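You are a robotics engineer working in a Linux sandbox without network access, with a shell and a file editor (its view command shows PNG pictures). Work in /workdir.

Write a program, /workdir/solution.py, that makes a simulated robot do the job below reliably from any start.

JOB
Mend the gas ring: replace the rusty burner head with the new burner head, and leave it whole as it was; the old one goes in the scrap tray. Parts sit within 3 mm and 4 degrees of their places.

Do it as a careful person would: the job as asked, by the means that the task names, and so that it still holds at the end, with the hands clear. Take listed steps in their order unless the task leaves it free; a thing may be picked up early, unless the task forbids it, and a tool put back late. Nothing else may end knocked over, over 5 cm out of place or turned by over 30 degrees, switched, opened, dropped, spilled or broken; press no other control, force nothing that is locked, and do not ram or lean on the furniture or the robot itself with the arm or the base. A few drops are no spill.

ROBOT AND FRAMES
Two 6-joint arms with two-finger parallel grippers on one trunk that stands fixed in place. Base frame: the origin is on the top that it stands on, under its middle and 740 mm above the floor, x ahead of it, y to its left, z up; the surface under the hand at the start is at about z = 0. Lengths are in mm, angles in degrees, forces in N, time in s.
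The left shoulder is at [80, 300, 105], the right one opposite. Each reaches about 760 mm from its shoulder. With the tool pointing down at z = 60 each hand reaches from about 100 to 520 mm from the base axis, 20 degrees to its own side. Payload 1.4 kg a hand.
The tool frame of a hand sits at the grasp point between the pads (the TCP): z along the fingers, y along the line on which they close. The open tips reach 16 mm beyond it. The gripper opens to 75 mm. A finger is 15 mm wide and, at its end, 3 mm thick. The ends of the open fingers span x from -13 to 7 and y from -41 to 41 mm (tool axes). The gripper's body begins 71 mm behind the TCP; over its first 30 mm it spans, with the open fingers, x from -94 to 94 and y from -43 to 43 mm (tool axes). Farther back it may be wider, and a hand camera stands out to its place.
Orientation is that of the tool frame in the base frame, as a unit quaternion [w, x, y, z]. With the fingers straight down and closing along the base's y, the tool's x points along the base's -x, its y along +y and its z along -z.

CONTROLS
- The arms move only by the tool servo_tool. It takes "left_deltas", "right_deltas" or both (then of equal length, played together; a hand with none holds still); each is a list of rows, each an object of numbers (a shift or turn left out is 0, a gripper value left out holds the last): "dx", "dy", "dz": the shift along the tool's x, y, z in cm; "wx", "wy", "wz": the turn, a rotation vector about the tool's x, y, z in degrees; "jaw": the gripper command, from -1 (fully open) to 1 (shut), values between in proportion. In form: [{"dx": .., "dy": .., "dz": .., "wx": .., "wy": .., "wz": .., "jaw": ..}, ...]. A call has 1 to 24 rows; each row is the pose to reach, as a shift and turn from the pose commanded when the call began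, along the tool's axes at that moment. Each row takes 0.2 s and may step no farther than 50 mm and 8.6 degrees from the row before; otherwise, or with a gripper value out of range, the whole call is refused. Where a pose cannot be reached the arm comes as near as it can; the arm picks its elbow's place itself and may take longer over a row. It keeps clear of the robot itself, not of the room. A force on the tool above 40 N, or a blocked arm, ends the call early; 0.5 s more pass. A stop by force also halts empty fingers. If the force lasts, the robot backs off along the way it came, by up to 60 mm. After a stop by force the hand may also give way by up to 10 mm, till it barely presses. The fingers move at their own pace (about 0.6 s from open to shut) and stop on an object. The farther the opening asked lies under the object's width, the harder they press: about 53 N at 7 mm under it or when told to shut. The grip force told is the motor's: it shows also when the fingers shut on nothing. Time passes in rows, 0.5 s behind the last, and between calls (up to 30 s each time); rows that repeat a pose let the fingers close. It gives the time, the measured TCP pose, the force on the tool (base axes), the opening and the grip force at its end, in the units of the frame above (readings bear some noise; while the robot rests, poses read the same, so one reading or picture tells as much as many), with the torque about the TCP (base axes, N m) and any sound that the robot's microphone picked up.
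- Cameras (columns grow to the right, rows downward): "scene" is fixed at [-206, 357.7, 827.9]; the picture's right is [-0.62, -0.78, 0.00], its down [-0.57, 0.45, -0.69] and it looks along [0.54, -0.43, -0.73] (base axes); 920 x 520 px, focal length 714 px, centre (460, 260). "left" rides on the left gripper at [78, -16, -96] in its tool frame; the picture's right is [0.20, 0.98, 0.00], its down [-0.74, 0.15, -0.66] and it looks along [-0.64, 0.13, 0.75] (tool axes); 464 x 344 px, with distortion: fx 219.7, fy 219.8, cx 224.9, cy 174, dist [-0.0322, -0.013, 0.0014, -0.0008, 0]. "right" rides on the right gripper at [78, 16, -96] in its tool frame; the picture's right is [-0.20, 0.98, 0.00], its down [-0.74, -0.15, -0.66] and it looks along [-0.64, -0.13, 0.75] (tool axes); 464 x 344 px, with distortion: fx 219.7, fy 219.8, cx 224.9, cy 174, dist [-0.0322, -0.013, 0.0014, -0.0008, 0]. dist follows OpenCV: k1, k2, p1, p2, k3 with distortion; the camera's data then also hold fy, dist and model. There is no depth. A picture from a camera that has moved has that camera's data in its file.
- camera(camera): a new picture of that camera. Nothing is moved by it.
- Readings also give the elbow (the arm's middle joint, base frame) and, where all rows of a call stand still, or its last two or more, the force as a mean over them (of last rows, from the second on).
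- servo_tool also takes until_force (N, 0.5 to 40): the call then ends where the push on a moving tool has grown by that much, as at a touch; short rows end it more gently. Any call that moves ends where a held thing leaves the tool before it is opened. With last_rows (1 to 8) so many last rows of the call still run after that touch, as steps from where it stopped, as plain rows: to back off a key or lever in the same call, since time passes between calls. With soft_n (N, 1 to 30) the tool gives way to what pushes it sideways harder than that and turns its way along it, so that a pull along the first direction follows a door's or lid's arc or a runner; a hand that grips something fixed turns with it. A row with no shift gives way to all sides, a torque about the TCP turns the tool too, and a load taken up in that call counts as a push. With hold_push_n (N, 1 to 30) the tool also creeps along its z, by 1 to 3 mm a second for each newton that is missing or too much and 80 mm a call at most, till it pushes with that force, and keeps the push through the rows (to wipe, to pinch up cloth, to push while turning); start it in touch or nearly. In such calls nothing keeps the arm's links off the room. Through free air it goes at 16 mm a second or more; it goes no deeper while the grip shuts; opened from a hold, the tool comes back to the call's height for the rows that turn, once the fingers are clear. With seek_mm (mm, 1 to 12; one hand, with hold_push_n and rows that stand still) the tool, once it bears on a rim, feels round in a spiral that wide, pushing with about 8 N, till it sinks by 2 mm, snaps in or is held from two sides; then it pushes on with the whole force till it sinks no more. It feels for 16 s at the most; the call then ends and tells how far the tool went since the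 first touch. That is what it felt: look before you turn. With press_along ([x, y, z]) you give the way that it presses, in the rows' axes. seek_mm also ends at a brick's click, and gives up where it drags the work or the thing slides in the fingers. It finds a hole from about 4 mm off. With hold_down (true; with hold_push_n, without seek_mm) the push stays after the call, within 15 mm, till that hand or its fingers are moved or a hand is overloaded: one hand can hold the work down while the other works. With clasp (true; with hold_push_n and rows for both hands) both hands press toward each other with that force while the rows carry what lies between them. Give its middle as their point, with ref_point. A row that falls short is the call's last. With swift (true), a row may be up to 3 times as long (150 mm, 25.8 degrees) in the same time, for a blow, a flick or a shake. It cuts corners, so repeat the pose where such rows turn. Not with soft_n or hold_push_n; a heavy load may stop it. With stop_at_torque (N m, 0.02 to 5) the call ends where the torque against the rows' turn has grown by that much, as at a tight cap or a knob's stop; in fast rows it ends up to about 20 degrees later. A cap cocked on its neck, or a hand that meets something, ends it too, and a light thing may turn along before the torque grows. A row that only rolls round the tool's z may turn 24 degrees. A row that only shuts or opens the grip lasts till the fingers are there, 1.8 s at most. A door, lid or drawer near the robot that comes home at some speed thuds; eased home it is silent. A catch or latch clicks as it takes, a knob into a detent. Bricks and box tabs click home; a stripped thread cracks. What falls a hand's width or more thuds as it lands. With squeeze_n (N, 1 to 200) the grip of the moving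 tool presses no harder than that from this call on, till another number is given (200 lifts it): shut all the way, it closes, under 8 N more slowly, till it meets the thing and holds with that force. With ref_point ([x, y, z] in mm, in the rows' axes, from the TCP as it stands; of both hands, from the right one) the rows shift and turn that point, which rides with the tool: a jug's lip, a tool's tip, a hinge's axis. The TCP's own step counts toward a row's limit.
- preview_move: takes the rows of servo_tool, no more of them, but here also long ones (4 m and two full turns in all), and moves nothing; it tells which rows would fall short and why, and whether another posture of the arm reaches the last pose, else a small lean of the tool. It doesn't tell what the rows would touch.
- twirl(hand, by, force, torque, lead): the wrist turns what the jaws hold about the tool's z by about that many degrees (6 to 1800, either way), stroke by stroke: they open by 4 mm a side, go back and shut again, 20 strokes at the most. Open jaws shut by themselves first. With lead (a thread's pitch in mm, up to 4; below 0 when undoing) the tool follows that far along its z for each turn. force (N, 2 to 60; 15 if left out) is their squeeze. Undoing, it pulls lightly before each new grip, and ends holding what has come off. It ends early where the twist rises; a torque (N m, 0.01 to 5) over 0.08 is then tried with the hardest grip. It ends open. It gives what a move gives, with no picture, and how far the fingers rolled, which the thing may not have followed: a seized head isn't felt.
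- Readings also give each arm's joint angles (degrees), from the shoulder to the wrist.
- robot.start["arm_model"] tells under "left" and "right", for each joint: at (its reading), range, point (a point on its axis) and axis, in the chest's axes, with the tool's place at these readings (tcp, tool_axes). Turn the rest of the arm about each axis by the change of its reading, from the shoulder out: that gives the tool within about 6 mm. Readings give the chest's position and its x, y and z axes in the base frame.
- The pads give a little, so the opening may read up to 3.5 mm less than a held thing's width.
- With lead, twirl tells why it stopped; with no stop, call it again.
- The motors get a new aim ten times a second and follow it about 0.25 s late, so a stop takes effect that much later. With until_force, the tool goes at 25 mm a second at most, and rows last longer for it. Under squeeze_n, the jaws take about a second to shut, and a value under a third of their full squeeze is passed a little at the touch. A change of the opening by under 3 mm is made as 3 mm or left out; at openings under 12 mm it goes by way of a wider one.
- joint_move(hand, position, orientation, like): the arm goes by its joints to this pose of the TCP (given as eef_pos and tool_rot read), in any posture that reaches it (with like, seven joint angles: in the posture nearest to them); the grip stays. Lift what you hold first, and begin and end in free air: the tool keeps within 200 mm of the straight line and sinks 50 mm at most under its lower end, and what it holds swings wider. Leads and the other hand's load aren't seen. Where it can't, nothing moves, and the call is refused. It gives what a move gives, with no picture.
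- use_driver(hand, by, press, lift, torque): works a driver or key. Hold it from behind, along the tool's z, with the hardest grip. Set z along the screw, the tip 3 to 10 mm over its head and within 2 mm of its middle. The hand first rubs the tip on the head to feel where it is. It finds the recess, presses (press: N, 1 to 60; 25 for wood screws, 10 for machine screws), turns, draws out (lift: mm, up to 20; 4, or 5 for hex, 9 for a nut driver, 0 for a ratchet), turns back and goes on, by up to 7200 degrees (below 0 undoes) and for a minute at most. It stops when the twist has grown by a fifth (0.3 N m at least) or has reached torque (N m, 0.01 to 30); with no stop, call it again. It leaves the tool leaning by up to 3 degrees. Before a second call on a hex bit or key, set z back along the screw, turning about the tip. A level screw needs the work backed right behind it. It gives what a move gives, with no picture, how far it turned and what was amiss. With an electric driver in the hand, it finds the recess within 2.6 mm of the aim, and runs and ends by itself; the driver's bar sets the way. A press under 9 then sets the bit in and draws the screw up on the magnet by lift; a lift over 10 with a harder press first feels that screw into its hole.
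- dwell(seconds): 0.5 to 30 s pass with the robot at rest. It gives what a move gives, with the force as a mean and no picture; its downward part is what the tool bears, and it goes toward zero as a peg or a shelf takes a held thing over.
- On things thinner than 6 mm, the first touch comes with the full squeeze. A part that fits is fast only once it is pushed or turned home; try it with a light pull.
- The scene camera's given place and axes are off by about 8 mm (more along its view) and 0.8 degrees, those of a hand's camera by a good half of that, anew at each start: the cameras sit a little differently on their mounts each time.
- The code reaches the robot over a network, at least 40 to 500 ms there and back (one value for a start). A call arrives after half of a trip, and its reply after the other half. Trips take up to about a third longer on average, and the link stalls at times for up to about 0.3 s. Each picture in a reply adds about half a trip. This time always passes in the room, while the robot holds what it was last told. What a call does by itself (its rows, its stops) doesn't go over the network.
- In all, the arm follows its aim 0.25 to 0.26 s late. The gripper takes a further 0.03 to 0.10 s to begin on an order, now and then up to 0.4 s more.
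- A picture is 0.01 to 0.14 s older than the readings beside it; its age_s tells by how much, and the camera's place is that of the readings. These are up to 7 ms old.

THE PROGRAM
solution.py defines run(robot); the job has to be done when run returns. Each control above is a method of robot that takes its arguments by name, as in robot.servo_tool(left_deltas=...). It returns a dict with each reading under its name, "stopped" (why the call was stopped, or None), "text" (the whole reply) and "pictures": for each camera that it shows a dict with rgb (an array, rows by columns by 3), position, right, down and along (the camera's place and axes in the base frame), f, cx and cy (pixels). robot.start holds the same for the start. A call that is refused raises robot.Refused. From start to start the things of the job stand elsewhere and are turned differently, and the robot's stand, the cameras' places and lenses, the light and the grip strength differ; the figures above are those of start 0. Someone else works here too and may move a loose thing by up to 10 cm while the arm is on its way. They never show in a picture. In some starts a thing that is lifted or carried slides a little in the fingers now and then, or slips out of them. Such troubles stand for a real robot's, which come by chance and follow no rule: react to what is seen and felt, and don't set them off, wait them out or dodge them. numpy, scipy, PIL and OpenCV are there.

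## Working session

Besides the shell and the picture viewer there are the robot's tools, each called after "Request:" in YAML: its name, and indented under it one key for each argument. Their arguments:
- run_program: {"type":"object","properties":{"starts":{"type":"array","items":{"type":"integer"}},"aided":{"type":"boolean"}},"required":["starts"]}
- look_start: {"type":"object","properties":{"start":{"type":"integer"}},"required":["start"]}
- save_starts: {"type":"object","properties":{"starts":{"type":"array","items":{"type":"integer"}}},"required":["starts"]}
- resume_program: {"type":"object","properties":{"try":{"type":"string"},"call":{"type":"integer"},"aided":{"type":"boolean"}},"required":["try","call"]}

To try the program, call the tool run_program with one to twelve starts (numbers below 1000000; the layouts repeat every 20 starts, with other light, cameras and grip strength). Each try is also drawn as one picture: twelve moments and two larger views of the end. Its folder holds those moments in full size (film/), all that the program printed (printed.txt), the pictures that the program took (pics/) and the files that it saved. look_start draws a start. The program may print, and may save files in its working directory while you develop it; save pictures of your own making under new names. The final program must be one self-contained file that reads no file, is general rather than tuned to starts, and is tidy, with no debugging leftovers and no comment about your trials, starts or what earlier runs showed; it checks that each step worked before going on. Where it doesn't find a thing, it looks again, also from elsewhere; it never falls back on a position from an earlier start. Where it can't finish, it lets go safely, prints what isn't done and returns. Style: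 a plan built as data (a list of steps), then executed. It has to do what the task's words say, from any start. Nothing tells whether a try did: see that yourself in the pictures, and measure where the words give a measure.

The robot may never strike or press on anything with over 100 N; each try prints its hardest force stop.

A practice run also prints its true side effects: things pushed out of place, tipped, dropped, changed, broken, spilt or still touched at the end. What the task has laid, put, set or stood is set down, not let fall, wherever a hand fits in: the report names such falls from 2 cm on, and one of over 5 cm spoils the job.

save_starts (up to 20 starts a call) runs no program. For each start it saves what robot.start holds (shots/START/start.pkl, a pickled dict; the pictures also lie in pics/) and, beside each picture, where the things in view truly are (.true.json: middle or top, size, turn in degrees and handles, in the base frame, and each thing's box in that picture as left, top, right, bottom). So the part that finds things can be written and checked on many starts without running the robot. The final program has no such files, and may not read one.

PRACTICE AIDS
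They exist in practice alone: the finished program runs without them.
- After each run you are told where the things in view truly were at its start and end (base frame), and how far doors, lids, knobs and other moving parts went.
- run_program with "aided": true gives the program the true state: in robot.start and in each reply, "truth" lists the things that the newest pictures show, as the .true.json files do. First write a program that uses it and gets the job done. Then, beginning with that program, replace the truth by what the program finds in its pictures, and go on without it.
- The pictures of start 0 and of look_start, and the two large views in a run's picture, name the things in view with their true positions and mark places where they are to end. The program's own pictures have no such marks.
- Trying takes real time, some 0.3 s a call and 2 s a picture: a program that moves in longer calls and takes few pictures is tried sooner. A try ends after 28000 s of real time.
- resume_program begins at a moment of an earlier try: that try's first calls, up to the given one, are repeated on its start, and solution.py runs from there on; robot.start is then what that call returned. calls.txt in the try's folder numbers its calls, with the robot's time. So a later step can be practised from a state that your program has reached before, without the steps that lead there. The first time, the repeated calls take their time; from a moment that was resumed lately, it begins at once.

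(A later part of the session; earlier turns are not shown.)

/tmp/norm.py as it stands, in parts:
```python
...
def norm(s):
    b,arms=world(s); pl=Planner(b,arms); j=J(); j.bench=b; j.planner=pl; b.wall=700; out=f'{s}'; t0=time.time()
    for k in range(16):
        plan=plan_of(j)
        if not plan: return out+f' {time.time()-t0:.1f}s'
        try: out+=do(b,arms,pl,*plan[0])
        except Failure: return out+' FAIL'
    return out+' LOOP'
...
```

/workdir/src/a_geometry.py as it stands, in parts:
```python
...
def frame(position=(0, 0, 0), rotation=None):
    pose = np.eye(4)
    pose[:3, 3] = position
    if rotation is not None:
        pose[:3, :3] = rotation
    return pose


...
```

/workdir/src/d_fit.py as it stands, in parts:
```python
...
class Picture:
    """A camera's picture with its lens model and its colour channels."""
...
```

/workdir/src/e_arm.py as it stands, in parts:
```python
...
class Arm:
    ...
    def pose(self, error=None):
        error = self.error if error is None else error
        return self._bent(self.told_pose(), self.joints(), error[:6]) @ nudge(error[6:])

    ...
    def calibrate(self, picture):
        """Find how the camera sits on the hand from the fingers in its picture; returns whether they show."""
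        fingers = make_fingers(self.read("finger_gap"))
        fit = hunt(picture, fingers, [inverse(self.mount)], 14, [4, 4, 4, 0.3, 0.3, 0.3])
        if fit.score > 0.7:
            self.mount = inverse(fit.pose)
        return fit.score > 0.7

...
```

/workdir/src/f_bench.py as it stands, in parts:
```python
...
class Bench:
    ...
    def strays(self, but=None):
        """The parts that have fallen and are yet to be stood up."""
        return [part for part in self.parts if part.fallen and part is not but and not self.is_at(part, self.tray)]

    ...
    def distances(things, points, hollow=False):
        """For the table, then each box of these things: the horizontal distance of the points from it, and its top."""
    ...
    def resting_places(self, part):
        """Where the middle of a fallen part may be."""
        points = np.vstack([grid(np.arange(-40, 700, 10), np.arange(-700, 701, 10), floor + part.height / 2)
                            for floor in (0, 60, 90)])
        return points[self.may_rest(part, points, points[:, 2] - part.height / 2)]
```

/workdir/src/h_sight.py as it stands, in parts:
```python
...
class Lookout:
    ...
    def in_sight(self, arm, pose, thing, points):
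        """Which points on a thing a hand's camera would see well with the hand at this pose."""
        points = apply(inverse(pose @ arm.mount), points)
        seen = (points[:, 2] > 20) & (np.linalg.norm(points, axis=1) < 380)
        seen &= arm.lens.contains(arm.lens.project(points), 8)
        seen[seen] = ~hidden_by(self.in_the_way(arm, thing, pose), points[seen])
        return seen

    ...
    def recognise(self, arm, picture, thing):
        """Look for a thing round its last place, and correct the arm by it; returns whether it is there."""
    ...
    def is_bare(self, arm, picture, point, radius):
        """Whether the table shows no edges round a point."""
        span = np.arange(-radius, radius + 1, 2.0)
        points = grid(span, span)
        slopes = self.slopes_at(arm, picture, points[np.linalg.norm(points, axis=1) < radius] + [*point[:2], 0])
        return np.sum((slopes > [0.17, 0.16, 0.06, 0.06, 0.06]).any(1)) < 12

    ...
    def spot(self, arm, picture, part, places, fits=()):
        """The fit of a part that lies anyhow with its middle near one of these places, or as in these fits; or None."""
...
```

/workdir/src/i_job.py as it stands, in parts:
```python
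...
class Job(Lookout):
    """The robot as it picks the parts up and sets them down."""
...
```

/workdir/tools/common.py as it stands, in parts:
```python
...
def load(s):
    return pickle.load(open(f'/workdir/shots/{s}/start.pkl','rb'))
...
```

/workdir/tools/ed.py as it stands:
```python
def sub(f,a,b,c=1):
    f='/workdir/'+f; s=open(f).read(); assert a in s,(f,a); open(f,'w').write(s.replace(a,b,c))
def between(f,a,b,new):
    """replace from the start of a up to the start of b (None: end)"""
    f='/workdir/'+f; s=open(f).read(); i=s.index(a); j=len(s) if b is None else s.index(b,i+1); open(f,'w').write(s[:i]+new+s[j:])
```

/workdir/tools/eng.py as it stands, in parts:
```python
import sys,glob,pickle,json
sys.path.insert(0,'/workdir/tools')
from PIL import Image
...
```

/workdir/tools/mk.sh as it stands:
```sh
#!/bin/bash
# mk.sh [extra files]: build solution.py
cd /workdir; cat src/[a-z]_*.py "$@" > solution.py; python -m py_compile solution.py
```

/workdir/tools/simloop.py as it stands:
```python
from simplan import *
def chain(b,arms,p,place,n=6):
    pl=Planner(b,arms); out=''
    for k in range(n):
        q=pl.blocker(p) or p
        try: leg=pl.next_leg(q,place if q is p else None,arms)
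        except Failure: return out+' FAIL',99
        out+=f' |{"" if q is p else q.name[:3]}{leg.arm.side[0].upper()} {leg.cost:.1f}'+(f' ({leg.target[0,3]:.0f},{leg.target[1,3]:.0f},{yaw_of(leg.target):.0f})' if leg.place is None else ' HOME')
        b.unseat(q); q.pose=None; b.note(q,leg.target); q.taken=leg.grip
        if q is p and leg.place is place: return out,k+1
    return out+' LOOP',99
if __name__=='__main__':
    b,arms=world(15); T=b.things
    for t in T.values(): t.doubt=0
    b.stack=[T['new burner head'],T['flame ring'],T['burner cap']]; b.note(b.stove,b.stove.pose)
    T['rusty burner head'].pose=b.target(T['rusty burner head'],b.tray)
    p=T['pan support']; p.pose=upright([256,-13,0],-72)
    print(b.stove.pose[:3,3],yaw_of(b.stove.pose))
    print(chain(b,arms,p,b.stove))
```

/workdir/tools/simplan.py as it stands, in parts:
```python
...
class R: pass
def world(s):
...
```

```bash
cd /workdir; diff -u old/v8 src | grep -v '^diff\|^---\|^+++' | head -220
```

```text
@@ -5,7 +5,7 @@
 PAD = np.array([1.0, 0.0, 12.0])    # where the fingertips bear, in the tool's frame
 TRAY_FLOOR = 4.0
 FOOT = 80.0                         # hands and parts stay this far from the axis of an arm's foot
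-SIDE = 565.0                        # and this near to the robot's middle plane
+SIDE = 565.0                        # and this near to the plane y = 0, unless the table is seen to go farther
 
 # Colours as ranges of relative brightness, red over green and blue over green.
 BLACK = (0, 0.52), (0.9, 1.27), (0.66, 1.15)
@@ -55,6 +55,7 @@
         self.leeway = leeway                        # how far the hand may well lean on it
         self.turns = list(range(0, 360, period)) if period else None
         self.taken = None                           # the grip with which it was last taken
+        self.stopovers = 0                          # how often it was set down on its way to a place
 
     def grip(self, site, lean, tips):
         """The tool's pose in the part's frame; a lean round 180 takes it from its underside."""
@@ -101,7 +102,6 @@
         burner = [Box(122, 112, 6, 58), disc(100, 62), disc(80, 70, 8), disc(12, 78)]
         knobs = [Box(26, 138, 0, 50, x) for x in (-68, 68)]
         board = [Box(212, 97 - 10 * i, 0, min(36 * (i + 1), 265), y=97 + 10 * i) for i in range(8)]
-        sides = [Box(1e3, 100, 0, 1e3, y=side * (SIDE + 100)) for side in (-1, 1)]
         self.stove = Thing("gas ring", make_stove(), burner + knobs, 180)
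         self.tray = Thing("scrap tray", make_tray(), [Box(66, 66, 10, 32, wall=8), Box(66, 66, 10, TRAY_FLOOR)], 90)
         self.leaflet = Thing("leaflet", make_leaflet(), board, 360)
@@ -109,10 +109,15 @@
         self.stack = self.parts[1:]    # the parts that sit on the gas ring, from below
         self.things = {thing.name: thing for thing in (self.leaflet, self.stove, self.tray, *self.parts)}
         self.mast = Thing("mast", None, [disc(50, 50), disc(42, 78), disc(30, 130)], pose=frame())
-        feet = [Thing("arm's foot", None, [disc(FOOT, 300)], pose=frame(base)) for base in bases]
-        self.fixtures = [self.mast, *feet, Thing("sides", None, sides, pose=frame())]
+        self.trunk = [self.mast, *(Thing("arm's foot", None, [disc(FOOT, 300)], pose=frame(base)) for base in bases)]
+        self.extent = -SIDE, SIDE      # there is no wall between these
         self.barred = []               # places on the table that turned out not to be bare
 
+    @property
+    def fixtures(self):
+        walls = [Box(1e3, 100, 0, 1e3, y=side + np.copysign(100, side)) for side in self.extent]
+        return [*self.trunk, Thing("walls", None, walls, pose=frame())]
+
     # -- keeping track
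 
     def shape_of(self, thing):
@@ -126,6 +131,10 @@
     def standing(self, skip=()):
         return [thing for thing in self.things.values() if thing.pose is not None and thing not in skip]
 
+    def strays(self, but=None):
+        """The parts that have fallen and are yet to be stood up."""
+        return [part for part in self.parts if part.fallen and part is not but and not self.is_at(part, self.tray)]
+
     def note(self, thing, pose, doubt=0.0):
         """Note a thing's pose; of the turns in which it looks the same, the one nearest to its last."""
         if thing.pose is not None:
@@ -173,6 +182,9 @@
             return np.abs(middle[:2]).max() < 50 and middle[2] < 42
         return part in self.stack if place else not (part in self.stack or part.fallen)
 
+    def widen(self, sides):
+        self.extent = min(*self.extent, *sides), max(*self.extent, *sides)
+
     def bar(self, point, radius):
         self.barred.append(Thing("unknown", None, [disc(radius, 0)], pose=frame(point)))
 
@@ -221,7 +233,7 @@
         """Whether a part with its middle and its lowest point there would lie on something, and not inside it."""
         borne = (bottoms < self.floor(middles, part.radius, [part]) + 13) & (bottoms > -13)
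         outside = middles[:, 2] > self.floor(middles, -8, [part]) - 20
-        return borne & outside & (self.distances(self.fixtures, middles)[0].min(0) > 0)
+        return borne & outside & (self.distances(self.trunk, middles)[0].min(0) > 0)
 
     def footing(self, thing, camera, seen):
         """The pose of a thing that a camera has seen, set on what bears it, and how far (base axes) that may be off."""
@@ -236,6 +248,6 @@
 
     def resting_places(self, part):
         """Where the middle of a fallen part may be."""
-        points = np.vstack([grid(np.arange(-40, 700, 10), np.arange(-600, 601, 10), floor + part.height / 2)
+        points = np.vstack([grid(np.arange(-40, 700, 10), np.arange(-700, 701, 10), floor + part.height / 2)
                             for floor in (0, 60, 90)])
         return points[self.may_rest(part, points, points[:, 2] - part.height / 2)]
@@ -116,6 +116,7 @@
         cost += (np.abs(points[:, 1]) + 110 - SIDE).clip(0) / 30
         if part.fallen:    # a hand that leans far needs room from the camera's mast
             cost += (230 - np.linalg.norm(points, axis=1)).clip(0) / 10
+        cost += (150 + part.radius - self.bench.distances(self.bench.strays(part), points)[0].min(0)).clip(0) / 10
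         for arm in self.arms:
             reach = np.linalg.norm(points - arm.base, axis=1)
             if arm in users:
@@ -139,7 +140,7 @@
             leg = self.lay(takes, part, spot) if part.fallen else self.lead(takes, part, None, spot)
             for arm in users:
                 if arm is not takes[0].arm and leg.cost + cost < best.cost:
-                    onward = self.takes(arm, part, spot, None)
+                    onward = self.takes(arm, part, leg.target, None)
                     cost += self.lead(onward, part, place, self.bench.target(part, place)).cost
             leg.cost += cost
             best = cheapest([best, leg])
@@ -150,7 +151,7 @@
         leg, place = Leg(np.inf), None if part.fallen else place
         if place:
             leg = cheapest(self.lead(ways, part, place, self.bench.target(part, place)) for ways in takes)
-        if leg.cost > 5:
+        if leg.cost > 5 * (1 + part.stopovers):
             leg = cheapest([leg] + [self.to_table(ways, part, place) for ways in takes])
         if leg.cost == np.inf and place:
             leg = cheapest(self.to_table(ways, part) for ways in takes)
@@ -175,6 +176,7 @@
         bench = self.bench
         if part in bench.stack or any(self.all_takes(part, self.arms)):
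             return None
-        gaps = {other: bench.distances([other], apply(part.pose, part.hull))[0].min() for other in bench.parts
-                if other is not part and other not in bench.stack[:-1] and not bench.is_at(other, bench.tray)}
+        loose = [other for other in bench.parts
+                 if other is not part and other not in bench.stack[:-1] and not bench.is_at(other, bench.tray)]
+        gaps = {other: bench.distances([other], apply(part.pose, part.hull))[0].min() for other in loose}
         return min((other for other in gaps if gaps[other] < 45), key=gaps.get, default=None)
@@ -19,8 +19,10 @@
     # -- getting about
 
     def passable(self, arm, pose):
-        """A pose, moved off the arm's own foot and raised till the hand is over everything."""
-        bulk = arm.bulk()
+        """A pose, moved off the sides and the arm's own foot, and raised till the hand is over everything."""
+        bulk, (right, left) = arm.bulk(), self.bench.extent
+        across = apply(pose, bulk)[:, 1]
+        pose = shifted(pose, [0, max(0, right + 8 - across.min()) - max(0, across.max() + 8 - left), 0])
         nearest = np.linalg.norm((apply(pose, bulk) - arm.base)[:, :2], axis=1).min()
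         pose = shifted(pose, toward(arm.bearing(pose[:3, 3])) * max(0, FOOT + 12 - nearest))
         return shifted(pose, UP * self.bench.lift(apply(pose, bulk), [arm.load]))
@@ -222,18 +224,33 @@
             self.survey([thing])
         raise Failure(f"the {thing.name} was not where it had been")
 
+    def slopes_at(self, arm, picture, points):
+        """How steeply a picture's channels change at points on the table; nan where those do not show."""
+        pixels = np.round(picture.project(apply(inverse(arm.camera()), points))).astype(int)
+        covered = picture.cover(self.in_the_way(arm)).min(0) < 400
+        covered = cv2.dilate(covered.astype(np.uint8), np.ones((17, 17), np.uint8))
+        column, row = pixels.clip(0, picture.size - 1).T
+        shows = picture.contains(pixels) & (covered[row, column] == 0)
+        return np.where(shows[:, None], np.linalg.norm(picture.slopes(2)[row, column], axis=2), np.nan)
+
     def is_bare(self, arm, picture, point, radius):
         """Whether the table shows no edges round a point."""
         span = np.arange(-radius, radius + 1, 2.0)
         points = grid(span, span)
-        points = apply(inverse(arm.camera()), points[np.linalg.norm(points, axis=1) < radius] + [*point[:2], 0])
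-        pixels = np.round(picture.project(points)).astype(int)
-        covered = picture.cover(self.in_the_way(arm)).min(0) < 400
-        covered = cv2.dilate(covered.astype(np.uint8), np.ones((17, 17), np.uint8))
-        column, row = pixels[picture.contains(pixels)].T
-        slopes = np.linalg.norm(picture.slopes(2)[row, column], axis=2)[covered[row, column] == 0]
+        slopes = self.slopes_at(arm, picture, points[np.linalg.norm(points, axis=1) < radius] + [*point[:2], 0])
         return np.sum((slopes > [0.17, 0.16, 0.06, 0.06, 0.06]).any(1)) < 12
 
+    def gauge_side(self, part):
+        """If a part lies near a side, see how far the table goes on beyond it."""
+        x, y = part.middle(part.pose)[:2]
+        sides = y + np.copysign(np.arange(0, part.radius + 110, 3), y)
+        if not self.bench.extent[0] < sides[-1] < self.bench.extent[1]:
+            points = grid(x + np.arange(-100, 101, 4), sides)
+            arm = self.view(part, points[::23], 90)
+            slopes = self.slopes_at(arm, arm.snap(), points)[:, WARMTH].reshape(-1, len(sides))
+            even = (slopes < 0.022).sum(0) > np.maximum(8, 2 * (slopes > 0.022).sum(0))
+            self.bench.widen([*sides[np.logical_and.accumulate(even)], *apply(part.pose, part.hull)[:, 1]])
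+
     # -- finding what has fallen
 
     def either_way_up(self, arm, picture, part, fit):
@@ -189,7 +189,11 @@
 
     def carry(self, part, place):
         """Move a part one leg of its way to a thing or (None) to a free place on the table."""
-        self.put(self.planner.onward(self.pick(part, place), place))
+        if part.fallen:
+            self.gauge_side(part)
+        leg = self.planner.onward(self.pick(part, place), place)
+        self.put(leg)
+        part.stopovers += leg.place is not place
 
     def recover(self):
         """Set down what is still held, and find what is lost."""
@@ -201,6 +205,8 @@
         for part in self.bench.parts:
             if part.lost:
                 self.search(part)
+            if self.bench.is_at(part, None) and not (part.doubt or any(self.planner.all_takes(part, self.arms))):
+                part.fallen = True    # only a hand that leans as for a fallen part can get at it
 
     def withdraw(self, arm):
         """Take a hand away; what it still holds is set down right where it is."""
```

```bash
cd /workdir/tools; export OMP_NUM_THREADS=1 OPENBLAS_NUM_THREADS=1; cat > /tmp/e.py <<'E'
import sys; sys.path.insert(0,'/workdir/tools')
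from ed import *
between('src/g_plan.py','''        if part.fallen:    # a hand that leans far needs room''','''        for arm in self.arms:
            reach''','''        # The hand that takes a fallen part leans far, and needs room from other parts and from the camera's mast.
        cost += (150 + part.radius - self.bench.distances(self.bench.strays(part), points)[0].min(0)).clip(0) / 10
        cost += part.fallen * (230 - np.linalg.norm(points, axis=1)).clip(0) / 10
''')
sub('src/f_bench.py','"""The parts that have fallen and are yet to be stood up."""','"""The fallen parts that are not in the tray."""')
E
python /tmp/e.py; cat > /tmp/empty.py <<'E'
import sys; sys.path.insert(0,'/workdir/tools'); sys.argv=sys.argv[:1]
from simplan import *
import warnings; warnings.simplefilter('error')
d=load(12); r=R(); r.start=d; job=Job(r); job.bench,_=world(12); arm=job.arms[0]; pic=arm.lens
for p in job.bench.parts:
    p.pose=frame([300,560,0]); print(p.name,job.spot(arm,pic,p,np.zeros((0,3))), job.spot(arm,pic,p,np.array([[-40,690,10.]])))
# blank and noise pictures must give "not found", not an exception
for rgb in (np.zeros((344,464,3),np.uint8),np.full((344,464,3),128,np.uint8),np.random.default_rng(0).integers(0,255,(344,464,3)).astype(np.uint8)):
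    q=Picture({**d['pictures']['left'],'rgb':rgb}); p=job.bench.things['burner cap']; places=job.bench.resting_places(p)
    print(job.spot(arm,q,p,places[job.in_sight(arm,arm.pose(),p,places)]),job.recognise(arm,q,job.bench.stove),job.recognise(arm,q,p),job.recognise(arm,q,job.bench.tray),job.is_bare(arm,q,[400,300],30),arm.calibrate(q))
E
python /tmp/empty.py; python simloop.py; python simplan.py 0 20 > /tmp/simplan_after2.txt; diff <(sed -E 's/ [0-9]+s$//' /tmp/simplan_after.txt) <(sed -E 's/ [0-9]+s$//' /tmp/simplan_after2.txt) && echo plans same; python spot.py > /tmp/spot_v9.txt 2>&1; tail -2 /tmp/spot_v9.txt; tail -2 /tmp/spot_all3.txt
```

```text
new burner head None None
rusty burner head None None
flame ring None None
burner cap None None
pan support None None
None False False False True False
None False False False True False
None True True False True False
[269. 257.   0.] -73.0
(' |R 6.6 (172,-13,-74) |L 4.6 HOME', 2)
plans same
50 27 new burner h near true tilt 0: sc 0.80 n202 fill 0.93 tilt 0 low 1 err [-2.5  3.8  0.2] 8s
51 27 new burner h side true tilt 0: sc 0.81 n207 fill 0.94 tilt 0 low 1 err [-2.7  4.8  0.3] 7s
50 27 new burner h near true tilt 0: sc 0.80 n202 fill 0.93 tilt 0 low 1 err [-2.5  3.8  0.2] 8s
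51 27 new burner h side true tilt 0: sc 0.81 n207 fill 0.94 tilt 0 low 1 err [-2.7  4.8  0.3] 7sException ignored in: <_io.FileIO name='/workdir/shots/12/start.pkl' mode='rb' closefd=True>
Traceback (most recent call last):
  File "/workdir/tools/common.py", line 4, in load
    return pickle.load(open(f'/workdir/shots/{s}/start.pkl','rb'))
ResourceWarning: unclosed file <_io.BufferedReader name='/workdir/shots/12/start.pkl'>
Exception ignored in: <_io.FileIO name='/workdir/shots/12/start.pkl' mode='rb' closefd=True>
Traceback (most recent call last):
  File "/workdir/tools/common.py", line 4, in load
    return pickle.load(open(f'/workdir/shots/{s}/start.pkl','rb'))
ResourceWarning: unclosed file <_io.BufferedReader name='/workdir/shots/12/start.pkl'>
Exception ignored in: <_io.FileIO name='/workdir/shots/12/pics/000_scene.true.json' mode='rb' closefd=True>
Traceback (most recent call last):
  File "/workdir/tools/common.py", line 6, in truth
    d=json.load(open(f'/workdir/shots/{s}/pics/000_scene.true.json'))
ResourceWarning: unclosed file <_io.TextIOWrapper name='/workdir/shots/12/pics/000_scene.true.json' mode='r' encoding='UTF-8'>
```

```bash
cd /workdir; diff <(sed -E 's/ [0-9]+s$//' /tmp/spot_all3.txt) <(sed -E 's/ [0-9]+s$//' /tmp/spot_v9.txt) | head; tools/mk.sh; cp -r src old/v10; awk 'length>120' solution.py; wc -l solution.py; grep -n -i -E "open\(|pickle|truth|inject|debug|trial|start [0-9]" solution.py; python -m pyflakes solution.py 2>/dev/null; md5sum solution.py
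```

```text
1825 solution.py
ca070f4cfa3ed218be61daab402d0eed  solution.py
```

Request:
run_program:
  starts: [116,117,118,119,120,121,122,123,124,125,126,127]

```text
start 116: the program ran to its end; ended at 362 s after 250 calls; force stops 0; side effects: none; picture: runs/031_start116/film.png
truly, at the start (base frame, mm): gas ring middle [288.0, 107.0, 39.0], turned -51.0 degrees; new burner head middle [335.0, -157.0, 17.0], turned 150.0 degrees; flame ring middle [278.0, 99.0, 94.0], turned -51.0 degrees; burner cap middle [278.0, 99.0, 99.0], turned -51.0 degrees; pan support middle [278.0, 99.0, 93.0], turned -51.0 degrees; rusty burner head middle [278.0, 99.0, 79.0], turned -51.0 degrees; scrap tray top [507.0, -285.0, 4.0], turned -110.0 degrees; scrap tray middle [507.0, -285.0, 16.0], turned -110.0 degrees; leaflet middle [594.0, 132.0, 133.0], turned -92.0 degrees; gas ring knob middle [225.0, -22.0, 34.0], turned to 0.0 degrees (shut 0.0, open 90.0)
truly, at the end (base frame, mm): gas ring middle [288.0, 107.0, 39.0], turned -51.0 degrees; new burner head middle [279.0, 100.0, 79.0], turned -177.0 degrees; flame ring middle [278.0, 100.0, 94.0], turned -55.0 degrees; burner cap middle [279.0, 99.0, 99.0], turned -51.0 degrees; pan support middle [280.0, 99.0, 93.0], turned -51.0 degrees; rusty burner head middle [508.0, -286.0, 21.0], turned -111.0 degrees; scrap tray top [507.0, -285.0, 4.0], turned -110.0 degrees; scrap tray middle [507.0, -285.0, 16.0], turned -110.0 degrees; gas ring knob middle [225.0, -22.0, 34.0], turned to 0.0 degrees (shut 0.0, open 90.0); leaflet middle [594.0, 132.0, 133.0], turned -92.0 degrees
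truly, parts that move: gas ring knob turns from 0 (shut) to 90 (open) degrees: 0 at the start, 0 to 0 on the way, 0 at the end

start 117: the program ran to its end; ended at 380 s after 259 calls; force stops 0; side effects: none; picture: runs/031_start117/film.png
truly, at the start (base frame, mm): gas ring middle [308.0, 106.0, 39.0], turned -113.0 degrees; new burner head middle [197.0, -130.0, 17.0], turned 26.0 degrees; flame ring middle [297.0, 111.0, 94.0], turned -113.0 degrees; burner cap middle [297.0, 111.0, 99.0], turned -113.0 degrees; pan support middle [297.0, 111.0, 93.0], turned -113.0 degrees; rusty burner head middle [297.0, 111.0, 79.0], turned -113.0 degrees; scrap tray top [433.0, -260.0, 4.0], turned -100.0 degrees; scrap tray middle [433.0, -260.0, 16.0], turned -100.0 degrees; leaflet middle [622.0, 229.0, 133.0], turned -88.0 degrees; gas ring knob middle [165.0, 101.0, 34.0], turned to 0.0 degrees (shut 0.0, open 90.0)
truly, at the end (base frame, mm): gas ring middle [308.0, 106.0, 39.0], turned -113.0 degrees; new burner head middle [298.0, 110.0, 79.0], turned 63.0 degrees; flame ring middle [297.0, 109.0, 94.0], turned -120.0 degrees; burner cap middle [298.0, 110.0, 99.0], turned -115.0 degrees; pan support middle [297.0, 108.0, 93.0], turned -113.0 degrees; rusty burner head middle [435.0, -263.0, 21.0], turned -169.0 degrees; scrap tray top [433.0, -260.0, 4.0], turned -100.0 degrees; scrap tray middle [433.0, -260.0, 16.0], turned -100.0 degrees; gas ring knob middle [165.0, 101.0, 34.0], turned to 0.0 degrees (shut 0.0, open 90.0); leaflet middle [622.0, 229.0, 133.0], turned -88.0 degrees; tube lid middle [292.0, -750.0, 15.0], turned 90.0 degrees; bamboo tube middle [382.0, -760.0, 35.0], turned -120.0 degrees
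truly, parts that move: gas ring knob turns from 0 (shut) to 90 (open) degrees: 0 at the start, 0 to 0 on the way, 0 at the end
Trouble: the left arm was stopped: stopped in row 4 (left hand): the held thing left the tool; the commanded pose is now the measured one.

start 118: the program ran to its end; ended at 422 s after 268 calls; force stops 0; side effects: none; picture: runs/031_start118/film.png
truly, at the start (base frame, mm): gas ring middle [247.0, 17.0, 39.0], turned -110.0 degrees; new burner head middle [279.0, -221.0, 17.0], turned -133.0 degrees; flame ring middle [236.0, 21.0, 94.0], turned -110.0 degrees; burner cap middle [236.0, 21.0, 99.0], turned -110.0 degrees; pan support middle [236.0, 21.0, 93.0], turned -110.0 degrees; rusty burner head middle [236.0, 21.0, 79.0], turned -110.0 degrees; scrap tray top [481.0, -292.0, 4.0], turned -116.0 degrees; scrap tray middle [481.0, -292.0, 16.0], turned -116.0 degrees; leaflet middle [612.0, 151.0, 133.0], turned -95.0 degrees; gas ring knob middle [104.0, 6.0, 34.0], turned to 0.0 degrees (shut 0.0, open 90.0)
truly, at the end (base frame, mm): gas ring middle [247.0, 17.0, 39.0], turned -110.0 degrees; new burner head middle [236.0, 22.0, 79.0], turned -72.0 degrees; flame ring middle [235.0, 21.0, 94.0], turned -114.0 degrees; burner cap middle [235.0, 21.0, 99.0], turned -23.0 degrees; pan support middle [236.0, 20.0, 93.0], turned -110.0 degrees; rusty burner head middle [477.0, -299.0, 21.0], turned -168.0 degrees; scrap tray top [481.0, -292.0, 4.0], turned -116.0 degrees; scrap tray middle [481.0, -292.0, 16.0], turned -116.0 degrees; leaflet middle [612.0, 151.0, 133.0], turned -95.0 degrees; gas ring knob middle [104.0, 6.0, 34.0], turned to 0.0 degrees (shut 0.0, open 90.0)
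truly, parts that move: gas ring knob turns from 0 (shut) to 90 (open) degrees: 0 at the start, 0 to 0 on the way, 0 at the end
Trouble: the left arm was stopped: stopped in row 19 (left hand): the held thing left the tool; the commanded pose is now the measured one.
Trouble: the left arm was stopped: stopped in row 3 (left hand): the held thing left the tool; the commanded pose is now the measured one.

start 119: the program ran to its end; ended at 332 s after 260 calls; force stops 0; side effects: none; picture: runs/031_start119/film.png
truly, at the start (base frame, mm): gas ring middle [299.0, 166.0, 39.0], turned -98.0 degrees; new burner head middle [165.0, -25.0, 17.0], turned 176.0 degrees; flame ring middle [288.0, 167.0, 94.0], turned -98.0 degrees; burner cap middle [288.0, 167.0, 99.0], turned -98.0 degrees; pan support middle [288.0, 167.0, 93.0], turned -98.0 degrees; rusty burner head middle [288.0, 167.0, 79.0], turned -98.0 degrees; scrap tray top [319.0, -248.0, 4.0], turned -80.0 degrees; scrap tray middle [319.0, -248.0, 16.0], turned -80.0 degrees; leaflet middle [609.0, 80.0, 133.0], turned -89.0 degrees; gas ring knob middle [162.0, 125.0, 34.0], turned to 0.0 degrees (shut 0.0, open 90.0)
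truly, at the end (base frame, mm): gas ring middle [299.0, 165.0, 39.0], turned -98.0 degrees; new burner head middle [287.0, 167.0, 79.0], turned -100.0 degrees; flame ring middle [288.0, 167.0, 94.0], turned -92.0 degrees; burner cap middle [288.0, 166.0, 99.0], turned -99.0 degrees; pan support middle [288.0, 166.0, 93.0], turned -99.0 degrees; rusty burner head middle [320.0, -250.0, 21.0], turned -155.0 degrees; scrap tray top [319.0, -248.0, 4.0], turned -79.0 degrees; scrap tray middle [319.0, -248.0, 16.0], turned -79.0 degrees; gas ring knob middle [162.0, 125.0, 34.0], turned to 0.0 degrees (shut 0.0, open 90.0); tube lid middle [292.0, -750.0, 15.0], turned 90.0 degrees; bamboo tube middle [382.0, -760.0, 35.0], turned -120.0 degrees; bamboo tube middle [472.0, -760.0, 35.0], turned -170.0 degrees
truly, parts that move: gas ring knob turns from 0 (shut) to 90 (open) degrees: 0 at the start, 0 to 0 on the way, 0 at the end

start 120: the program ran to its end; ended at 528 s after 330 calls; force stops 0; side effects: none; picture: runs/031_start120/film.png
truly, at the start (base frame, mm): gas ring middle [327.0, 173.0, 39.0], turned -85.0 degrees; new burner head middle [158.0, -84.0, 17.0], turned -86.0 degrees; flame ring middle [315.0, 172.0, 94.0], turned -85.0 degrees; burner cap middle [315.0, 172.0, 99.0], turned -85.0 degrees; pan support middle [315.0, 172.0, 93.0], turned -85.0 degrees; rusty burner head middle [315.0, 172.0, 79.0], turned -85.0 degrees; scrap tray top [378.0, -206.0, 4.0], turned 93.0 degrees; scrap tray middle [378.0, -206.0, 16.0], turned 93.0 degrees; gas ring knob middle [203.0, 103.0, 34.0], turned to 0.0 degrees (shut 0.0, open 90.0); leaflet middle [615.0, 8.0, 133.0], turned -85.0 degrees
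truly, at the end (base frame, mm): gas ring middle [327.0, 173.0, 39.0], turned -85.0 degrees; new burner head middle [316.0, 173.0, 79.0], turned 7.0 degrees; flame ring middle [316.0, 172.0, 94.0], turned -88.0 degrees; burner cap middle [315.0, 172.0, 99.0], turned -84.0 degrees; pan support middle [315.0, 171.0, 93.0], turned -85.0 degrees; rusty burner head middle [378.0, -207.0, 21.0], turned -178.0 degrees; scrap tray top [378.0, -206.0, 4.0], turned 93.0 degrees; scrap tray middle [378.0, -206.0, 16.0], turned 93.0 degrees; gas ring knob middle [203.0, 103.0, 34.0], turned to 0.0 degrees (shut 0.0, open 90.0)
truly, parts that move: gas ring knob turns from 0 (shut) to 90 (open) degrees: 0 at the start, 0 to 0 on the way, 0 at the end
Trouble: the scrap tray was not where it had been.

start 121: the program ran to its end; ended at 342 s after 242 calls; force stops 0; side effects: none; picture: runs/031_start121/film.png
truly, at the start (base frame, mm): gas ring middle [336.0, 72.0, 39.0], turned -60.0 degrees; new burner head middle [267.0, -199.0, 17.0], turned 33.0 degrees; flame ring middle [326.0, 66.0, 94.0], turned -60.0 degrees; burner cap middle [326.0, 66.0, 99.0], turned -60.0 degrees; pan support middle [326.0, 66.0, 93.0], turned -60.0 degrees; rusty burner head middle [326.0, 66.0, 79.0], turned -60.0 degrees; scrap tray top [450.0, -299.0, 4.0], turned -117.0 degrees; scrap tray middle [450.0, -299.0, 16.0], turned -117.0 degrees; leaflet middle [632.0, 132.0, 133.0], turned -88.0 degrees; gas ring knob middle [254.0, -45.0, 34.0], turned to 0.0 degrees (shut 0.0, open 90.0)
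truly, at the end (base frame, mm): gas ring middle [336.0, 72.0, 39.0], turned -60.0 degrees; new burner head middle [326.0, 67.0, 79.0], turned 60.0 degrees; flame ring middle [326.0, 66.0, 94.0], turned -51.0 degrees; burner cap middle [326.0, 66.0, 99.0], turned -59.0 degrees; pan support middle [327.0, 64.0, 93.0], turned -60.0 degrees; rusty burner head middle [450.0, -299.0, 21.0], turned -112.0 degrees; scrap tray top [450.0, -299.0, 4.0], turned -117.0 degrees; scrap tray middle [450.0, -299.0, 16.0], turned -117.0 degrees; gas ring knob middle [254.0, -45.0, 34.0], turned to 0.0 degrees (shut 0.0, open 90.0); leaflet middle [632.0, 132.0, 133.0], turned -88.0 degrees
truly, parts that move: gas ring knob turns from 0 (shut) to 90 (open) degrees: 0 at the start, 0 to 0 on the way, 0 at the end

start 122: the program ran to its end; ended at 702 s after 393 calls; force stops 0; side effects: none; picture: runs/031_start122/film.png
truly, at the start (base frame, mm): gas ring middle [356.0, 109.0, 39.0], turned -102.0 degrees; new burner head middle [392.0, -127.0, 17.0], turned -145.0 degrees; flame ring middle [344.0, 112.0, 94.0], turned -102.0 degrees; burner cap middle [344.0, 112.0, 99.0], turned -102.0 degrees; pan support middle [344.0, 112.0, 93.0], turned -102.0 degrees; rusty burner head middle [344.0, 112.0, 79.0], turned -102.0 degrees; scrap tray top [332.0, -348.0, 4.0], turned -57.0 degrees; scrap tray middle [332.0, -348.0, 16.0], turned -57.0 degrees; gas ring knob middle [217.0, 76.0, 34.0], turned to 0.0 degrees (shut 0.0, open 90.0); leaflet middle [637.0, 88.0, 133.0], turned -89.0 degrees
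truly, at the end (base frame, mm): gas ring middle [356.0, 109.0, 39.0], turned -102.0 degrees; new burner head middle [344.0, 112.0, 79.0], turned -63.0 degrees; flame ring middle [345.0, 112.0, 94.0], turned -102.0 degrees; burner cap middle [345.0, 112.0, 99.0], turned -102.0 degrees; pan support middle [346.0, 110.0, 93.0], turned -102.0 degrees; rusty burner head middle [330.0, -350.0, 21.0], turned 129.0 degrees; scrap tray top [332.0, -348.0, 4.0], turned -57.0 degrees; scrap tray middle [332.0, -348.0, 16.0], turned -57.0 degrees; gas ring knob middle [217.0, 76.0, 34.0], turned to 0.0 degrees (shut 0.0, open 90.0)
truly, parts that move: gas ring knob turns from 0 (shut) to 90 (open) degrees: 0 at the start, 0 to 0 on the way, 0 at the end
Trouble: the left arm was stopped: stopped in row 4 (left hand): the held thing left the tool; the commanded pose is now the measured one.
Trouble: the fingers did not shut on the flame ring.
Trouble: the right arm was stopped: stopped in row 5 (right hand): the held thing left the tool; the commanded pose is now the measured one.
Trouble: the left arm was stopped: stopped in row 5 (left hand): the held thing left the tool; the commanded pose is now the measured one.

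start 123: the program ran to its end; ended at 427 s after 276 calls; force stops 0; side effects: none; picture: runs/031_start123/film.png
truly, at the start (base frame, mm): gas ring middle [254.0, 80.0, 39.0], turned -123.0 degrees; new burner head middle [320.0, -236.0, 17.0], turned 112.0 degrees; flame ring middle [244.0, 87.0, 94.0], turned -123.0 degrees; burner cap middle [244.0, 87.0, 99.0], turned -123.0 degrees; pan support middle [244.0, 87.0, 93.0], turned -123.0 degrees; rusty burner head middle [244.0, 87.0, 79.0], turned -123.0 degrees; scrap tray top [239.0, -415.0, 4.0], turned -91.0 degrees; scrap tray middle [239.0, -415.0, 16.0], turned -91.0 degrees; leaflet middle [537.0, -48.0, 133.0], turned -91.0 degrees; gas ring knob middle [112.0, 100.0, 34.0], turned to 0.0 degrees (shut 0.0, open 90.0)
truly, at the end (base frame, mm): gas ring middle [254.0, 80.0, 39.0], turned -123.0 degrees; new burner head middle [244.0, 86.0, 79.0], turned 163.0 degrees; flame ring middle [244.0, 87.0, 94.0], turned -119.0 degrees; burner cap middle [243.0, 86.0, 99.0], turned -124.0 degrees; pan support middle [246.0, 86.0, 93.0], turned -123.0 degrees; rusty burner head middle [240.0, -416.0, 21.0], turned 138.0 degrees; scrap tray top [239.0, -415.0, 4.0], turned -91.0 degrees; scrap tray middle [239.0, -415.0, 16.0], turned -91.0 degrees; gas ring knob middle [112.0, 100.0, 34.0], turned to 0.0 degrees (shut 0.0, open 90.0); leaflet middle [537.0, -48.0, 133.0], turned -91.0 degrees
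truly, parts that move: gas ring knob turns from 0 (shut) to 90 (open) degrees: 0 at the start, 0 to 0 on the way, 0 at the end
Trouble: the fingers did not shut on the flame ring.

start 124: the program ran to its end; ended at 348 s after 255 calls; force stops 0; side effects: none; picture: runs/031_start124/film.png
truly, at the start (base frame, mm): gas ring middle [324.0, 206.0, 39.0], turned -79.0 degrees; new burner head middle [137.0, -149.0, 17.0], turned -128.0 degrees; flame ring middle [313.0, 204.0, 94.0], turned -79.0 degrees; burner cap middle [313.0, 204.0, 99.0], turned -79.0 degrees; pan support middle [313.0, 204.0, 93.0], turned -79.0 degrees; rusty burner head middle [313.0, 204.0, 79.0], turned -79.0 degrees; scrap tray top [412.0, -192.0, 4.0], turned -84.0 degrees; scrap tray middle [412.0, -192.0, 16.0], turned -84.0 degrees; leaflet middle [591.0, 139.0, 133.0], turned -87.0 degrees; gas ring knob middle [208.0, 122.0, 34.0], turned to 0.0 degrees (shut 0.0, open 90.0)
truly, at the end (base frame, mm): gas ring middle [324.0, 206.0, 39.0], turned -79.0 degrees; new burner head middle [313.0, 204.0, 79.0], turned -25.0 degrees; flame ring middle [315.0, 204.0, 94.0], turned -84.0 degrees; burner cap middle [313.0, 204.0, 99.0], turned -77.0 degrees; pan support middle [314.0, 203.0, 93.0], turned -79.0 degrees; rusty burner head middle [414.0, -195.0, 21.0], turned 176.0 degrees; scrap tray top [412.0, -192.0, 4.0], turned -84.0 degrees; scrap tray middle [412.0, -192.0, 16.0], turned -84.0 degrees; gas ring knob middle [208.0, 122.0, 34.0], turned to 0.0 degrees (shut 0.0, open 90.0); leaflet middle [591.0, 139.0, 133.0], turned -87.0 degrees; tube lid middle [292.0, -800.0, 15.0], turned 90.0 degrees
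truly, parts that move: gas ring knob turns from 0 (shut) to 90 (open) degrees: 0 at the start, 0 to 0 on the way, 0 at the end

start 125: the program ran to its end; ended at 327 s after 241 calls; force stops 0; side effects: none; picture: runs/031_start125/film.png
truly, at the start (base frame, mm): gas ring middle [286.0, 94.0, 39.0], turned -116.0 degrees; new burner head middle [381.0, -155.0, 17.0], turned 86.0 degrees; flame ring middle [275.0, 100.0, 94.0], turned -116.0 degrees; burner cap middle [275.0, 100.0, 99.0], turned -116.0 degrees; pan support middle [275.0, 100.0, 93.0], turned -116.0 degrees; rusty burner head middle [275.0, 100.0, 79.0], turned -116.0 degrees; scrap tray top [421.0, -341.0, 4.0], turned -89.0 degrees; scrap tray middle [421.0, -341.0, 16.0], turned -89.0 degrees; gas ring knob middle [143.0, 97.0, 34.0], turned to 0.0 degrees (shut 0.0, open 90.0); leaflet middle [582.0, 11.0, 133.0], turned -95.0 degrees
truly, at the end (base frame, mm): gas ring middle [286.0, 94.0, 39.0], turned -116.0 degrees; new burner head middle [275.0, 100.0, 79.0], turned 149.0 degrees; flame ring middle [274.0, 100.0, 94.0], turned -121.0 degrees; burner cap middle [275.0, 100.0, 99.0], turned -117.0 degrees; pan support middle [276.0, 98.0, 93.0], turned -116.0 degrees; rusty burner head middle [421.0, -343.0, 21.0], turned 174.0 degrees; scrap tray top [421.0, -341.0, 4.0], turned -89.0 degrees; scrap tray middle [421.0, -341.0, 16.0], turned -89.0 degrees; gas ring knob middle [143.0, 97.0, 34.0], turned to 0.0 degrees (shut 0.0, open 90.0)
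truly, parts that move: gas ring knob turns from 0 (shut) to 90 (open) degrees: 0 at the start, 0 to 0 on the way, 0 at the end

start 126: the program ran to its end; ended at 415 s after 237 calls; force stops 0; side effects: none; picture: runs/031_start126/film.png
truly, at the start (base frame, mm): gas ring middle [323.0, 127.0, 39.0], turned -93.0 degrees; new burner head middle [242.0, -69.0, 17.0], turned 32.0 degrees; flame ring middle [311.0, 128.0, 94.0], turned -93.0 degrees; burner cap middle [311.0, 128.0, 99.0], turned -93.0 degrees; pan support middle [311.0, 128.0, 93.0], turned -93.0 degrees; rusty burner head middle [311.0, 128.0, 79.0], turned -93.0 degrees; scrap tray top [435.0, -235.0, 4.0], turned -108.0 degrees; scrap tray middle [435.0, -235.0, 16.0], turned -108.0 degrees; leaflet middle [628.0, 90.0, 133.0], turned -90.0 degrees; gas ring knob middle [190.0, 74.0, 34.0], turned to 0.0 degrees (shut 0.0, open 90.0)
truly, at the end (base frame, mm): gas ring middle [323.0, 127.0, 39.0], turned -93.0 degrees; new burner head middle [312.0, 127.0, 79.0], turned 121.0 degrees; flame ring middle [312.0, 127.0, 94.0], turned -82.0 degrees; burner cap middle [311.0, 128.0, 99.0], turned -92.0 degrees; pan support middle [312.0, 126.0, 93.0], turned -93.0 degrees; rusty burner head middle [437.0, -236.0, 21.0], turned -141.0 degrees; scrap tray top [435.0, -235.0, 4.0], turned -108.0 degrees; scrap tray middle [435.0, -235.0, 16.0], turned -108.0 degrees; gas ring knob middle [190.0, 74.0, 34.0], turned to 0.0 degrees (shut 0.0, open 90.0); tube lid middle [292.0, -750.0, 15.0], turned 90.0 degrees; bamboo tube middle [382.0, -760.0, 35.0], turned -120.0 degrees; leaflet middle [628.0, 90.0, 133.0], turned -90.0 degrees; bamboo tube middle [472.0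, -760.0, 35.0], turned -170.0 degrees
truly, parts that move: gas ring knob turns from 0 (shut) to 90 (open) degrees: 0 at the start, 0 to 0 on the way, 0 at the end

start 127: the program ran to its end; ended at 309 s after 235 calls; force stops 0; side effects: none; picture: runs/031_start127/film.png
truly, at the start (base frame, mm): gas ring middle [306.0, 121.0, 39.0], turned -123.0 degrees; new burner head middle [244.0, -164.0, 17.0], turned 121.0 degrees; flame ring middle [296.0, 128.0, 94.0], turned -123.0 degrees; burner cap middle [296.0, 128.0, 99.0], turned -123.0 degrees; pan support middle [296.0, 128.0, 93.0], turned -123.0 degrees; rusty burner head middle [296.0, 128.0, 79.0], turned -123.0 degrees; scrap tray top [423.0, -245.0, 4.0], turned -113.0 degrees; scrap tray middle [423.0, -245.0, 16.0], turned -113.0 degrees; gas ring knob middle [165.0, 142.0, 34.0], turned to 0.0 degrees (shut 0.0, open 90.0); leaflet middle [632.0, 70.0, 133.0], turned -89.0 degrees
truly, at the end (base frame, mm): gas ring middle [306.0, 121.0, 39.0], turned -123.0 degrees; new burner head middle [296.0, 127.0, 79.0], turned 153.0 degrees; flame ring middle [297.0, 127.0, 94.0], turned -120.0 degrees; burner cap middle [297.0, 126.0, 99.0], turned -125.0 degrees; pan support middle [297.0, 126.0, 93.0], turned -124.0 degrees; rusty burner head middle [424.0, -245.0, 21.0], turned -175.0 degrees; scrap tray top [423.0, -245.0, 4.0], turned -113.0 degrees; scrap tray middle [423.0, -245.0, 16.0], turned -113.0 degrees; gas ring knob middle [165.0, 142.0, 34.0], turned to 0.0 degrees (shut 0.0, open 90.0)
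truly, parts that move: gas ring knob turns from 0 (shut) to 90 (open) degrees: 0 at the start, 0 to 0 on the way, 0 at the end
```

```bash
cd /workdir; head -5 runs/031_start123/calls.txt | cut -c1-300; grep -n -i "jaw" runs/031_start123/calls.txt | head -3 | cut -c1-300; tools/mk.sh exp/dbg.py
```

```text
1 0.2 s camera
2 17.4 s servo_tool
3 19.9 s servo_tool
4 23.7 s servo_tool
5 23.8 s camera
```

Request:
run_program:
  starts: [120,123]
  aided: true

```text
start 120: the program ran to its end; ended at 435 s after 280 calls; force stops 0; side effects: none; picture: runs/032_start120/film.png
truly, at the start (base frame, mm): gas ring middle [327.0, 173.0, 39.0], turned -85.0 degrees; new burner head middle [158.0, -84.0, 17.0], turned -86.0 degrees; flame ring middle [315.0, 172.0, 94.0], turned -85.0 degrees; burner cap middle [315.0, 172.0, 99.0], turned -85.0 degrees; pan support middle [315.0, 172.0, 93.0], turned -85.0 degrees; rusty burner head middle [315.0, 172.0, 79.0], turned -85.0 degrees; scrap tray top [378.0, -206.0, 4.0], turned 93.0 degrees; scrap tray middle [378.0, -206.0, 16.0], turned 93.0 degrees; gas ring knob middle [203.0, 103.0, 34.0], turned to 0.0 degrees (shut 0.0, open 90.0); leaflet middle [615.0, 8.0, 133.0], turned -85.0 degrees
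truly, at the end (base frame, mm): gas ring middle [327.0, 173.0, 39.0], turned -85.0 degrees; new burner head middle [316.0, 173.0, 79.0], turned 7.0 degrees; flame ring middle [315.0, 173.0, 94.0], turned -88.0 degrees; burner cap middle [315.0, 172.0, 99.0], turned -84.0 degrees; pan support middle [316.0, 171.0, 93.0], turned -85.0 degrees; rusty burner head middle [375.0, -210.0, 21.0], turned 177.0 degrees; scrap tray top [378.0, -206.0, 4.0], turned 93.0 degrees; scrap tray middle [378.0, -206.0, 16.0], turned 93.0 degrees; gas ring knob middle [203.0, 103.0, 34.0], turned to 0.0 degrees (shut 0.0, open 90.0)
truly, parts that move: gas ring knob turns from 0 (shut) to 90 (open) degrees: 0 at the start, 0 to 0 on the way, 0 at the end

start 123: the program ran to its end; ended at 451 s after 284 calls; force stops 0; side effects: none; picture: runs/032_start123/film.png
truly, at the start (base frame, mm): gas ring middle [254.0, 80.0, 39.0], turned -123.0 degrees; new burner head middle [320.0, -236.0, 17.0], turned 112.0 degrees; flame ring middle [244.0, 87.0, 94.0], turned -123.0 degrees; burner cap middle [244.0, 87.0, 99.0], turned -123.0 degrees; pan support middle [244.0, 87.0, 93.0], turned -123.0 degrees; rusty burner head middle [244.0, 87.0, 79.0], turned -123.0 degrees; scrap tray top [239.0, -415.0, 4.0], turned -91.0 degrees; scrap tray middle [239.0, -415.0, 16.0], turned -91.0 degrees; leaflet middle [537.0, -48.0, 133.0], turned -91.0 degrees; gas ring knob middle [112.0, 100.0, 34.0], turned to 0.0 degrees (shut 0.0, open 90.0)
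truly, at the end (base frame, mm): gas ring middle [254.0, 80.0, 39.0], turned -123.0 degrees; new burner head middle [244.0, 87.0, 79.0], turned 163.0 degrees; flame ring middle [244.0, 86.0, 94.0], turned -128.0 degrees; burner cap middle [243.0, 87.0, 99.0], turned -125.0 degrees; pan support middle [244.0, 86.0, 93.0], turned -123.0 degrees; rusty burner head middle [241.0, -415.0, 21.0], turned 137.0 degrees; scrap tray top [239.0, -415.0, 4.0], turned -91.0 degrees; scrap tray middle [239.0, -415.0, 16.0], turned -91.0 degrees; gas ring knob middle [112.0, 100.0, 34.0], turned to 0.0 degrees (shut 0.0, open 90.0); leaflet middle [537.0, -48.0, 133.0], turned -91.0 degrees
truly, parts that move: gas ring knob turns from 0 (shut) to 90 (open) degrees: 0 at the start, 0 to 0 on the way, 0 at the end
Trouble: the right arm was stopped: stopped in row 3 (right hand): the held thing left the tool; the commanded pose is now the measured one.
Trouble: the right arm was stopped: stopped in row 3 (right hand): the held thing left the tool; the commanded pose is now the measured one.
```

```bash
cd /workdir; tools/mk.sh; export OMP_NUM_THREADS=1 OPENBLAS_NUM_THREADS=1; grep -h "recognise.*scrap tray\|find_anywhere scrap" runs/032_start120/log.txt | sed -E 's/ +/ /g' | cut -c1-200; echo; grep -h "recognise.*scrap tray" runs/0{20,21,29,30}_*/log.txt | sed -E 's/.*=> (True|False) Fit\(([0-9.]+) n([0-9]+).*/\1 \2 \3/' | sort -k2 -n | head -12 | tr '\n' ';'; echo; ls runs/031_start120/pics/*.png | xargs -n1 basename | tr '\n' ' '; echo; ls runs/031_start123/pics/*.png | xargs -n1 basename | tr '\n' ' '
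```

```text
[1 t0] find_anywhere scrap tray None 0.30 => 0.39 [ 356.2 -326.6 0. ] yaw25.6 tilt0.0
[5 t20] find_anywhere scrap tray None 0.39 => 0.42 [ 376.5 -218.9 0. ] yaw2.5 tilt0.0
[6 t20] find_anywhere scrap tray left 0.42 => 0.42 [ 376.5 -218.9 0. ] yaw2.5 tilt0.0
[7 t20] find_anywhere scrap tray right 0.42 => 0.42 [ 376.5 -218.9 0. ] yaw2.5 tilt0.0
[10 t35] find_anywhere scrap tray None 0.42 => 0.45 [ 376.5 -219.3 0. ] yaw2.7 tilt0.0
[11 t35] find_anywhere scrap tray left 0.45 => 0.94 [ 340.1 -160.1 0. ] yaw5.1 tilt0.0
[141 t234] recognise right scrap tray => True Fit(0.97 n79 w7) [ 386.7 -217.7 -0. ] yaw-1.6 tilt0.0 resid [ 1.6 -0.6 -1.6 -0.4 -0.1 0.5] truth [378.0, -206.0, 16.0] yaw 93.0 tilt 0 z [0.0, 32.0]
[154 t251] recognise right scrap tray => True Fit(0.94 n101 w54) [ 388. -212.3 -0. ] yaw-0.9 tilt0.0 resid [ 0. -0. -0.5 -0.1 0.1 -0.1] truth [378.0, -206.0, 16.0] yaw 93.0 tilt 0 z [0.0, 32.0]

True 0.77 82;True 0.82 77;True 0.83 78;True 0.83 84;True 0.85 87;True 0.85 89;True 0.86 96;True 0.87 88;True 0.87 92;True 0.88 108;True 0.89 77;True 0.89 91;
000_left.png 000_right.png 000_scene.png 001_scene.png 006_scene.png 007_left.png 009_right.png 013_scene.png 014_left.png 018_left.png 022_left.png 029_left.png 034_left.png 038_left.png 052_left.png 056_left.png 059_left.png 064_left.png 068_left.png 084_left.png 089_left.png 092_left.png 097_left.png 101_left.png 117_left.png 120_left.png 125_left.png 129_left.png 133_left.png 136_left.png 138_left.png 141_left.png 142_scene.png 145_scene.png 146_left.png 147_right.png 150_scene.png 151_left.png 153_left.png 166_left.png 171_left.png 174_left.png 178_left.png 183_left.png 195_left.png 201_right.png 208_right.png 210_right.png 214_right.png 218_right.png 233_right.png 234_right.png 239_left.png 246_left.png 250_left.png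 253_left.png 258_left.png 267_left.png 271_left.png 277_left.png 281_left.png 284_left.png 290_left.png 300_left.png 303_left.png 310_left.png 315_left.png 318_left.png 323_left.png 334_left.png 337_left.png 341_left.png 349_left.png 352_left.png 357_left.png 368_left.png 
000_left.png 000_right.png 000_scene.png 001_scene.png 007_left.png 011_left.png 015_left.png 022_left.png 026_left.png 038_left.png 042_left.png 047_left.png 052_left.png 056_left.png 070_left.png 078_right.png 084_right.png 094_left.png 097_left.png 103_right.png 110_right.png 111_right.png 119_right.png 124_right.png 141_right.png 147_right.png 152_right.png 158_right.png 162_right.png 177_right.png 178_right.png 181_right.png 185_right.png 190_right.png 192_right.png 197_right.png 209_right.png 214_right.png 218_right.png 223_right.png 228_right.png 233_right.png 243_right.png 248_left.png 251_left.png 259_left.png 261_left.png 266_left.png 269_left.png 279_left.png 282_left.png 287_left.png 293_left.png 296_left.png 301_left.png 311_left.png 
```

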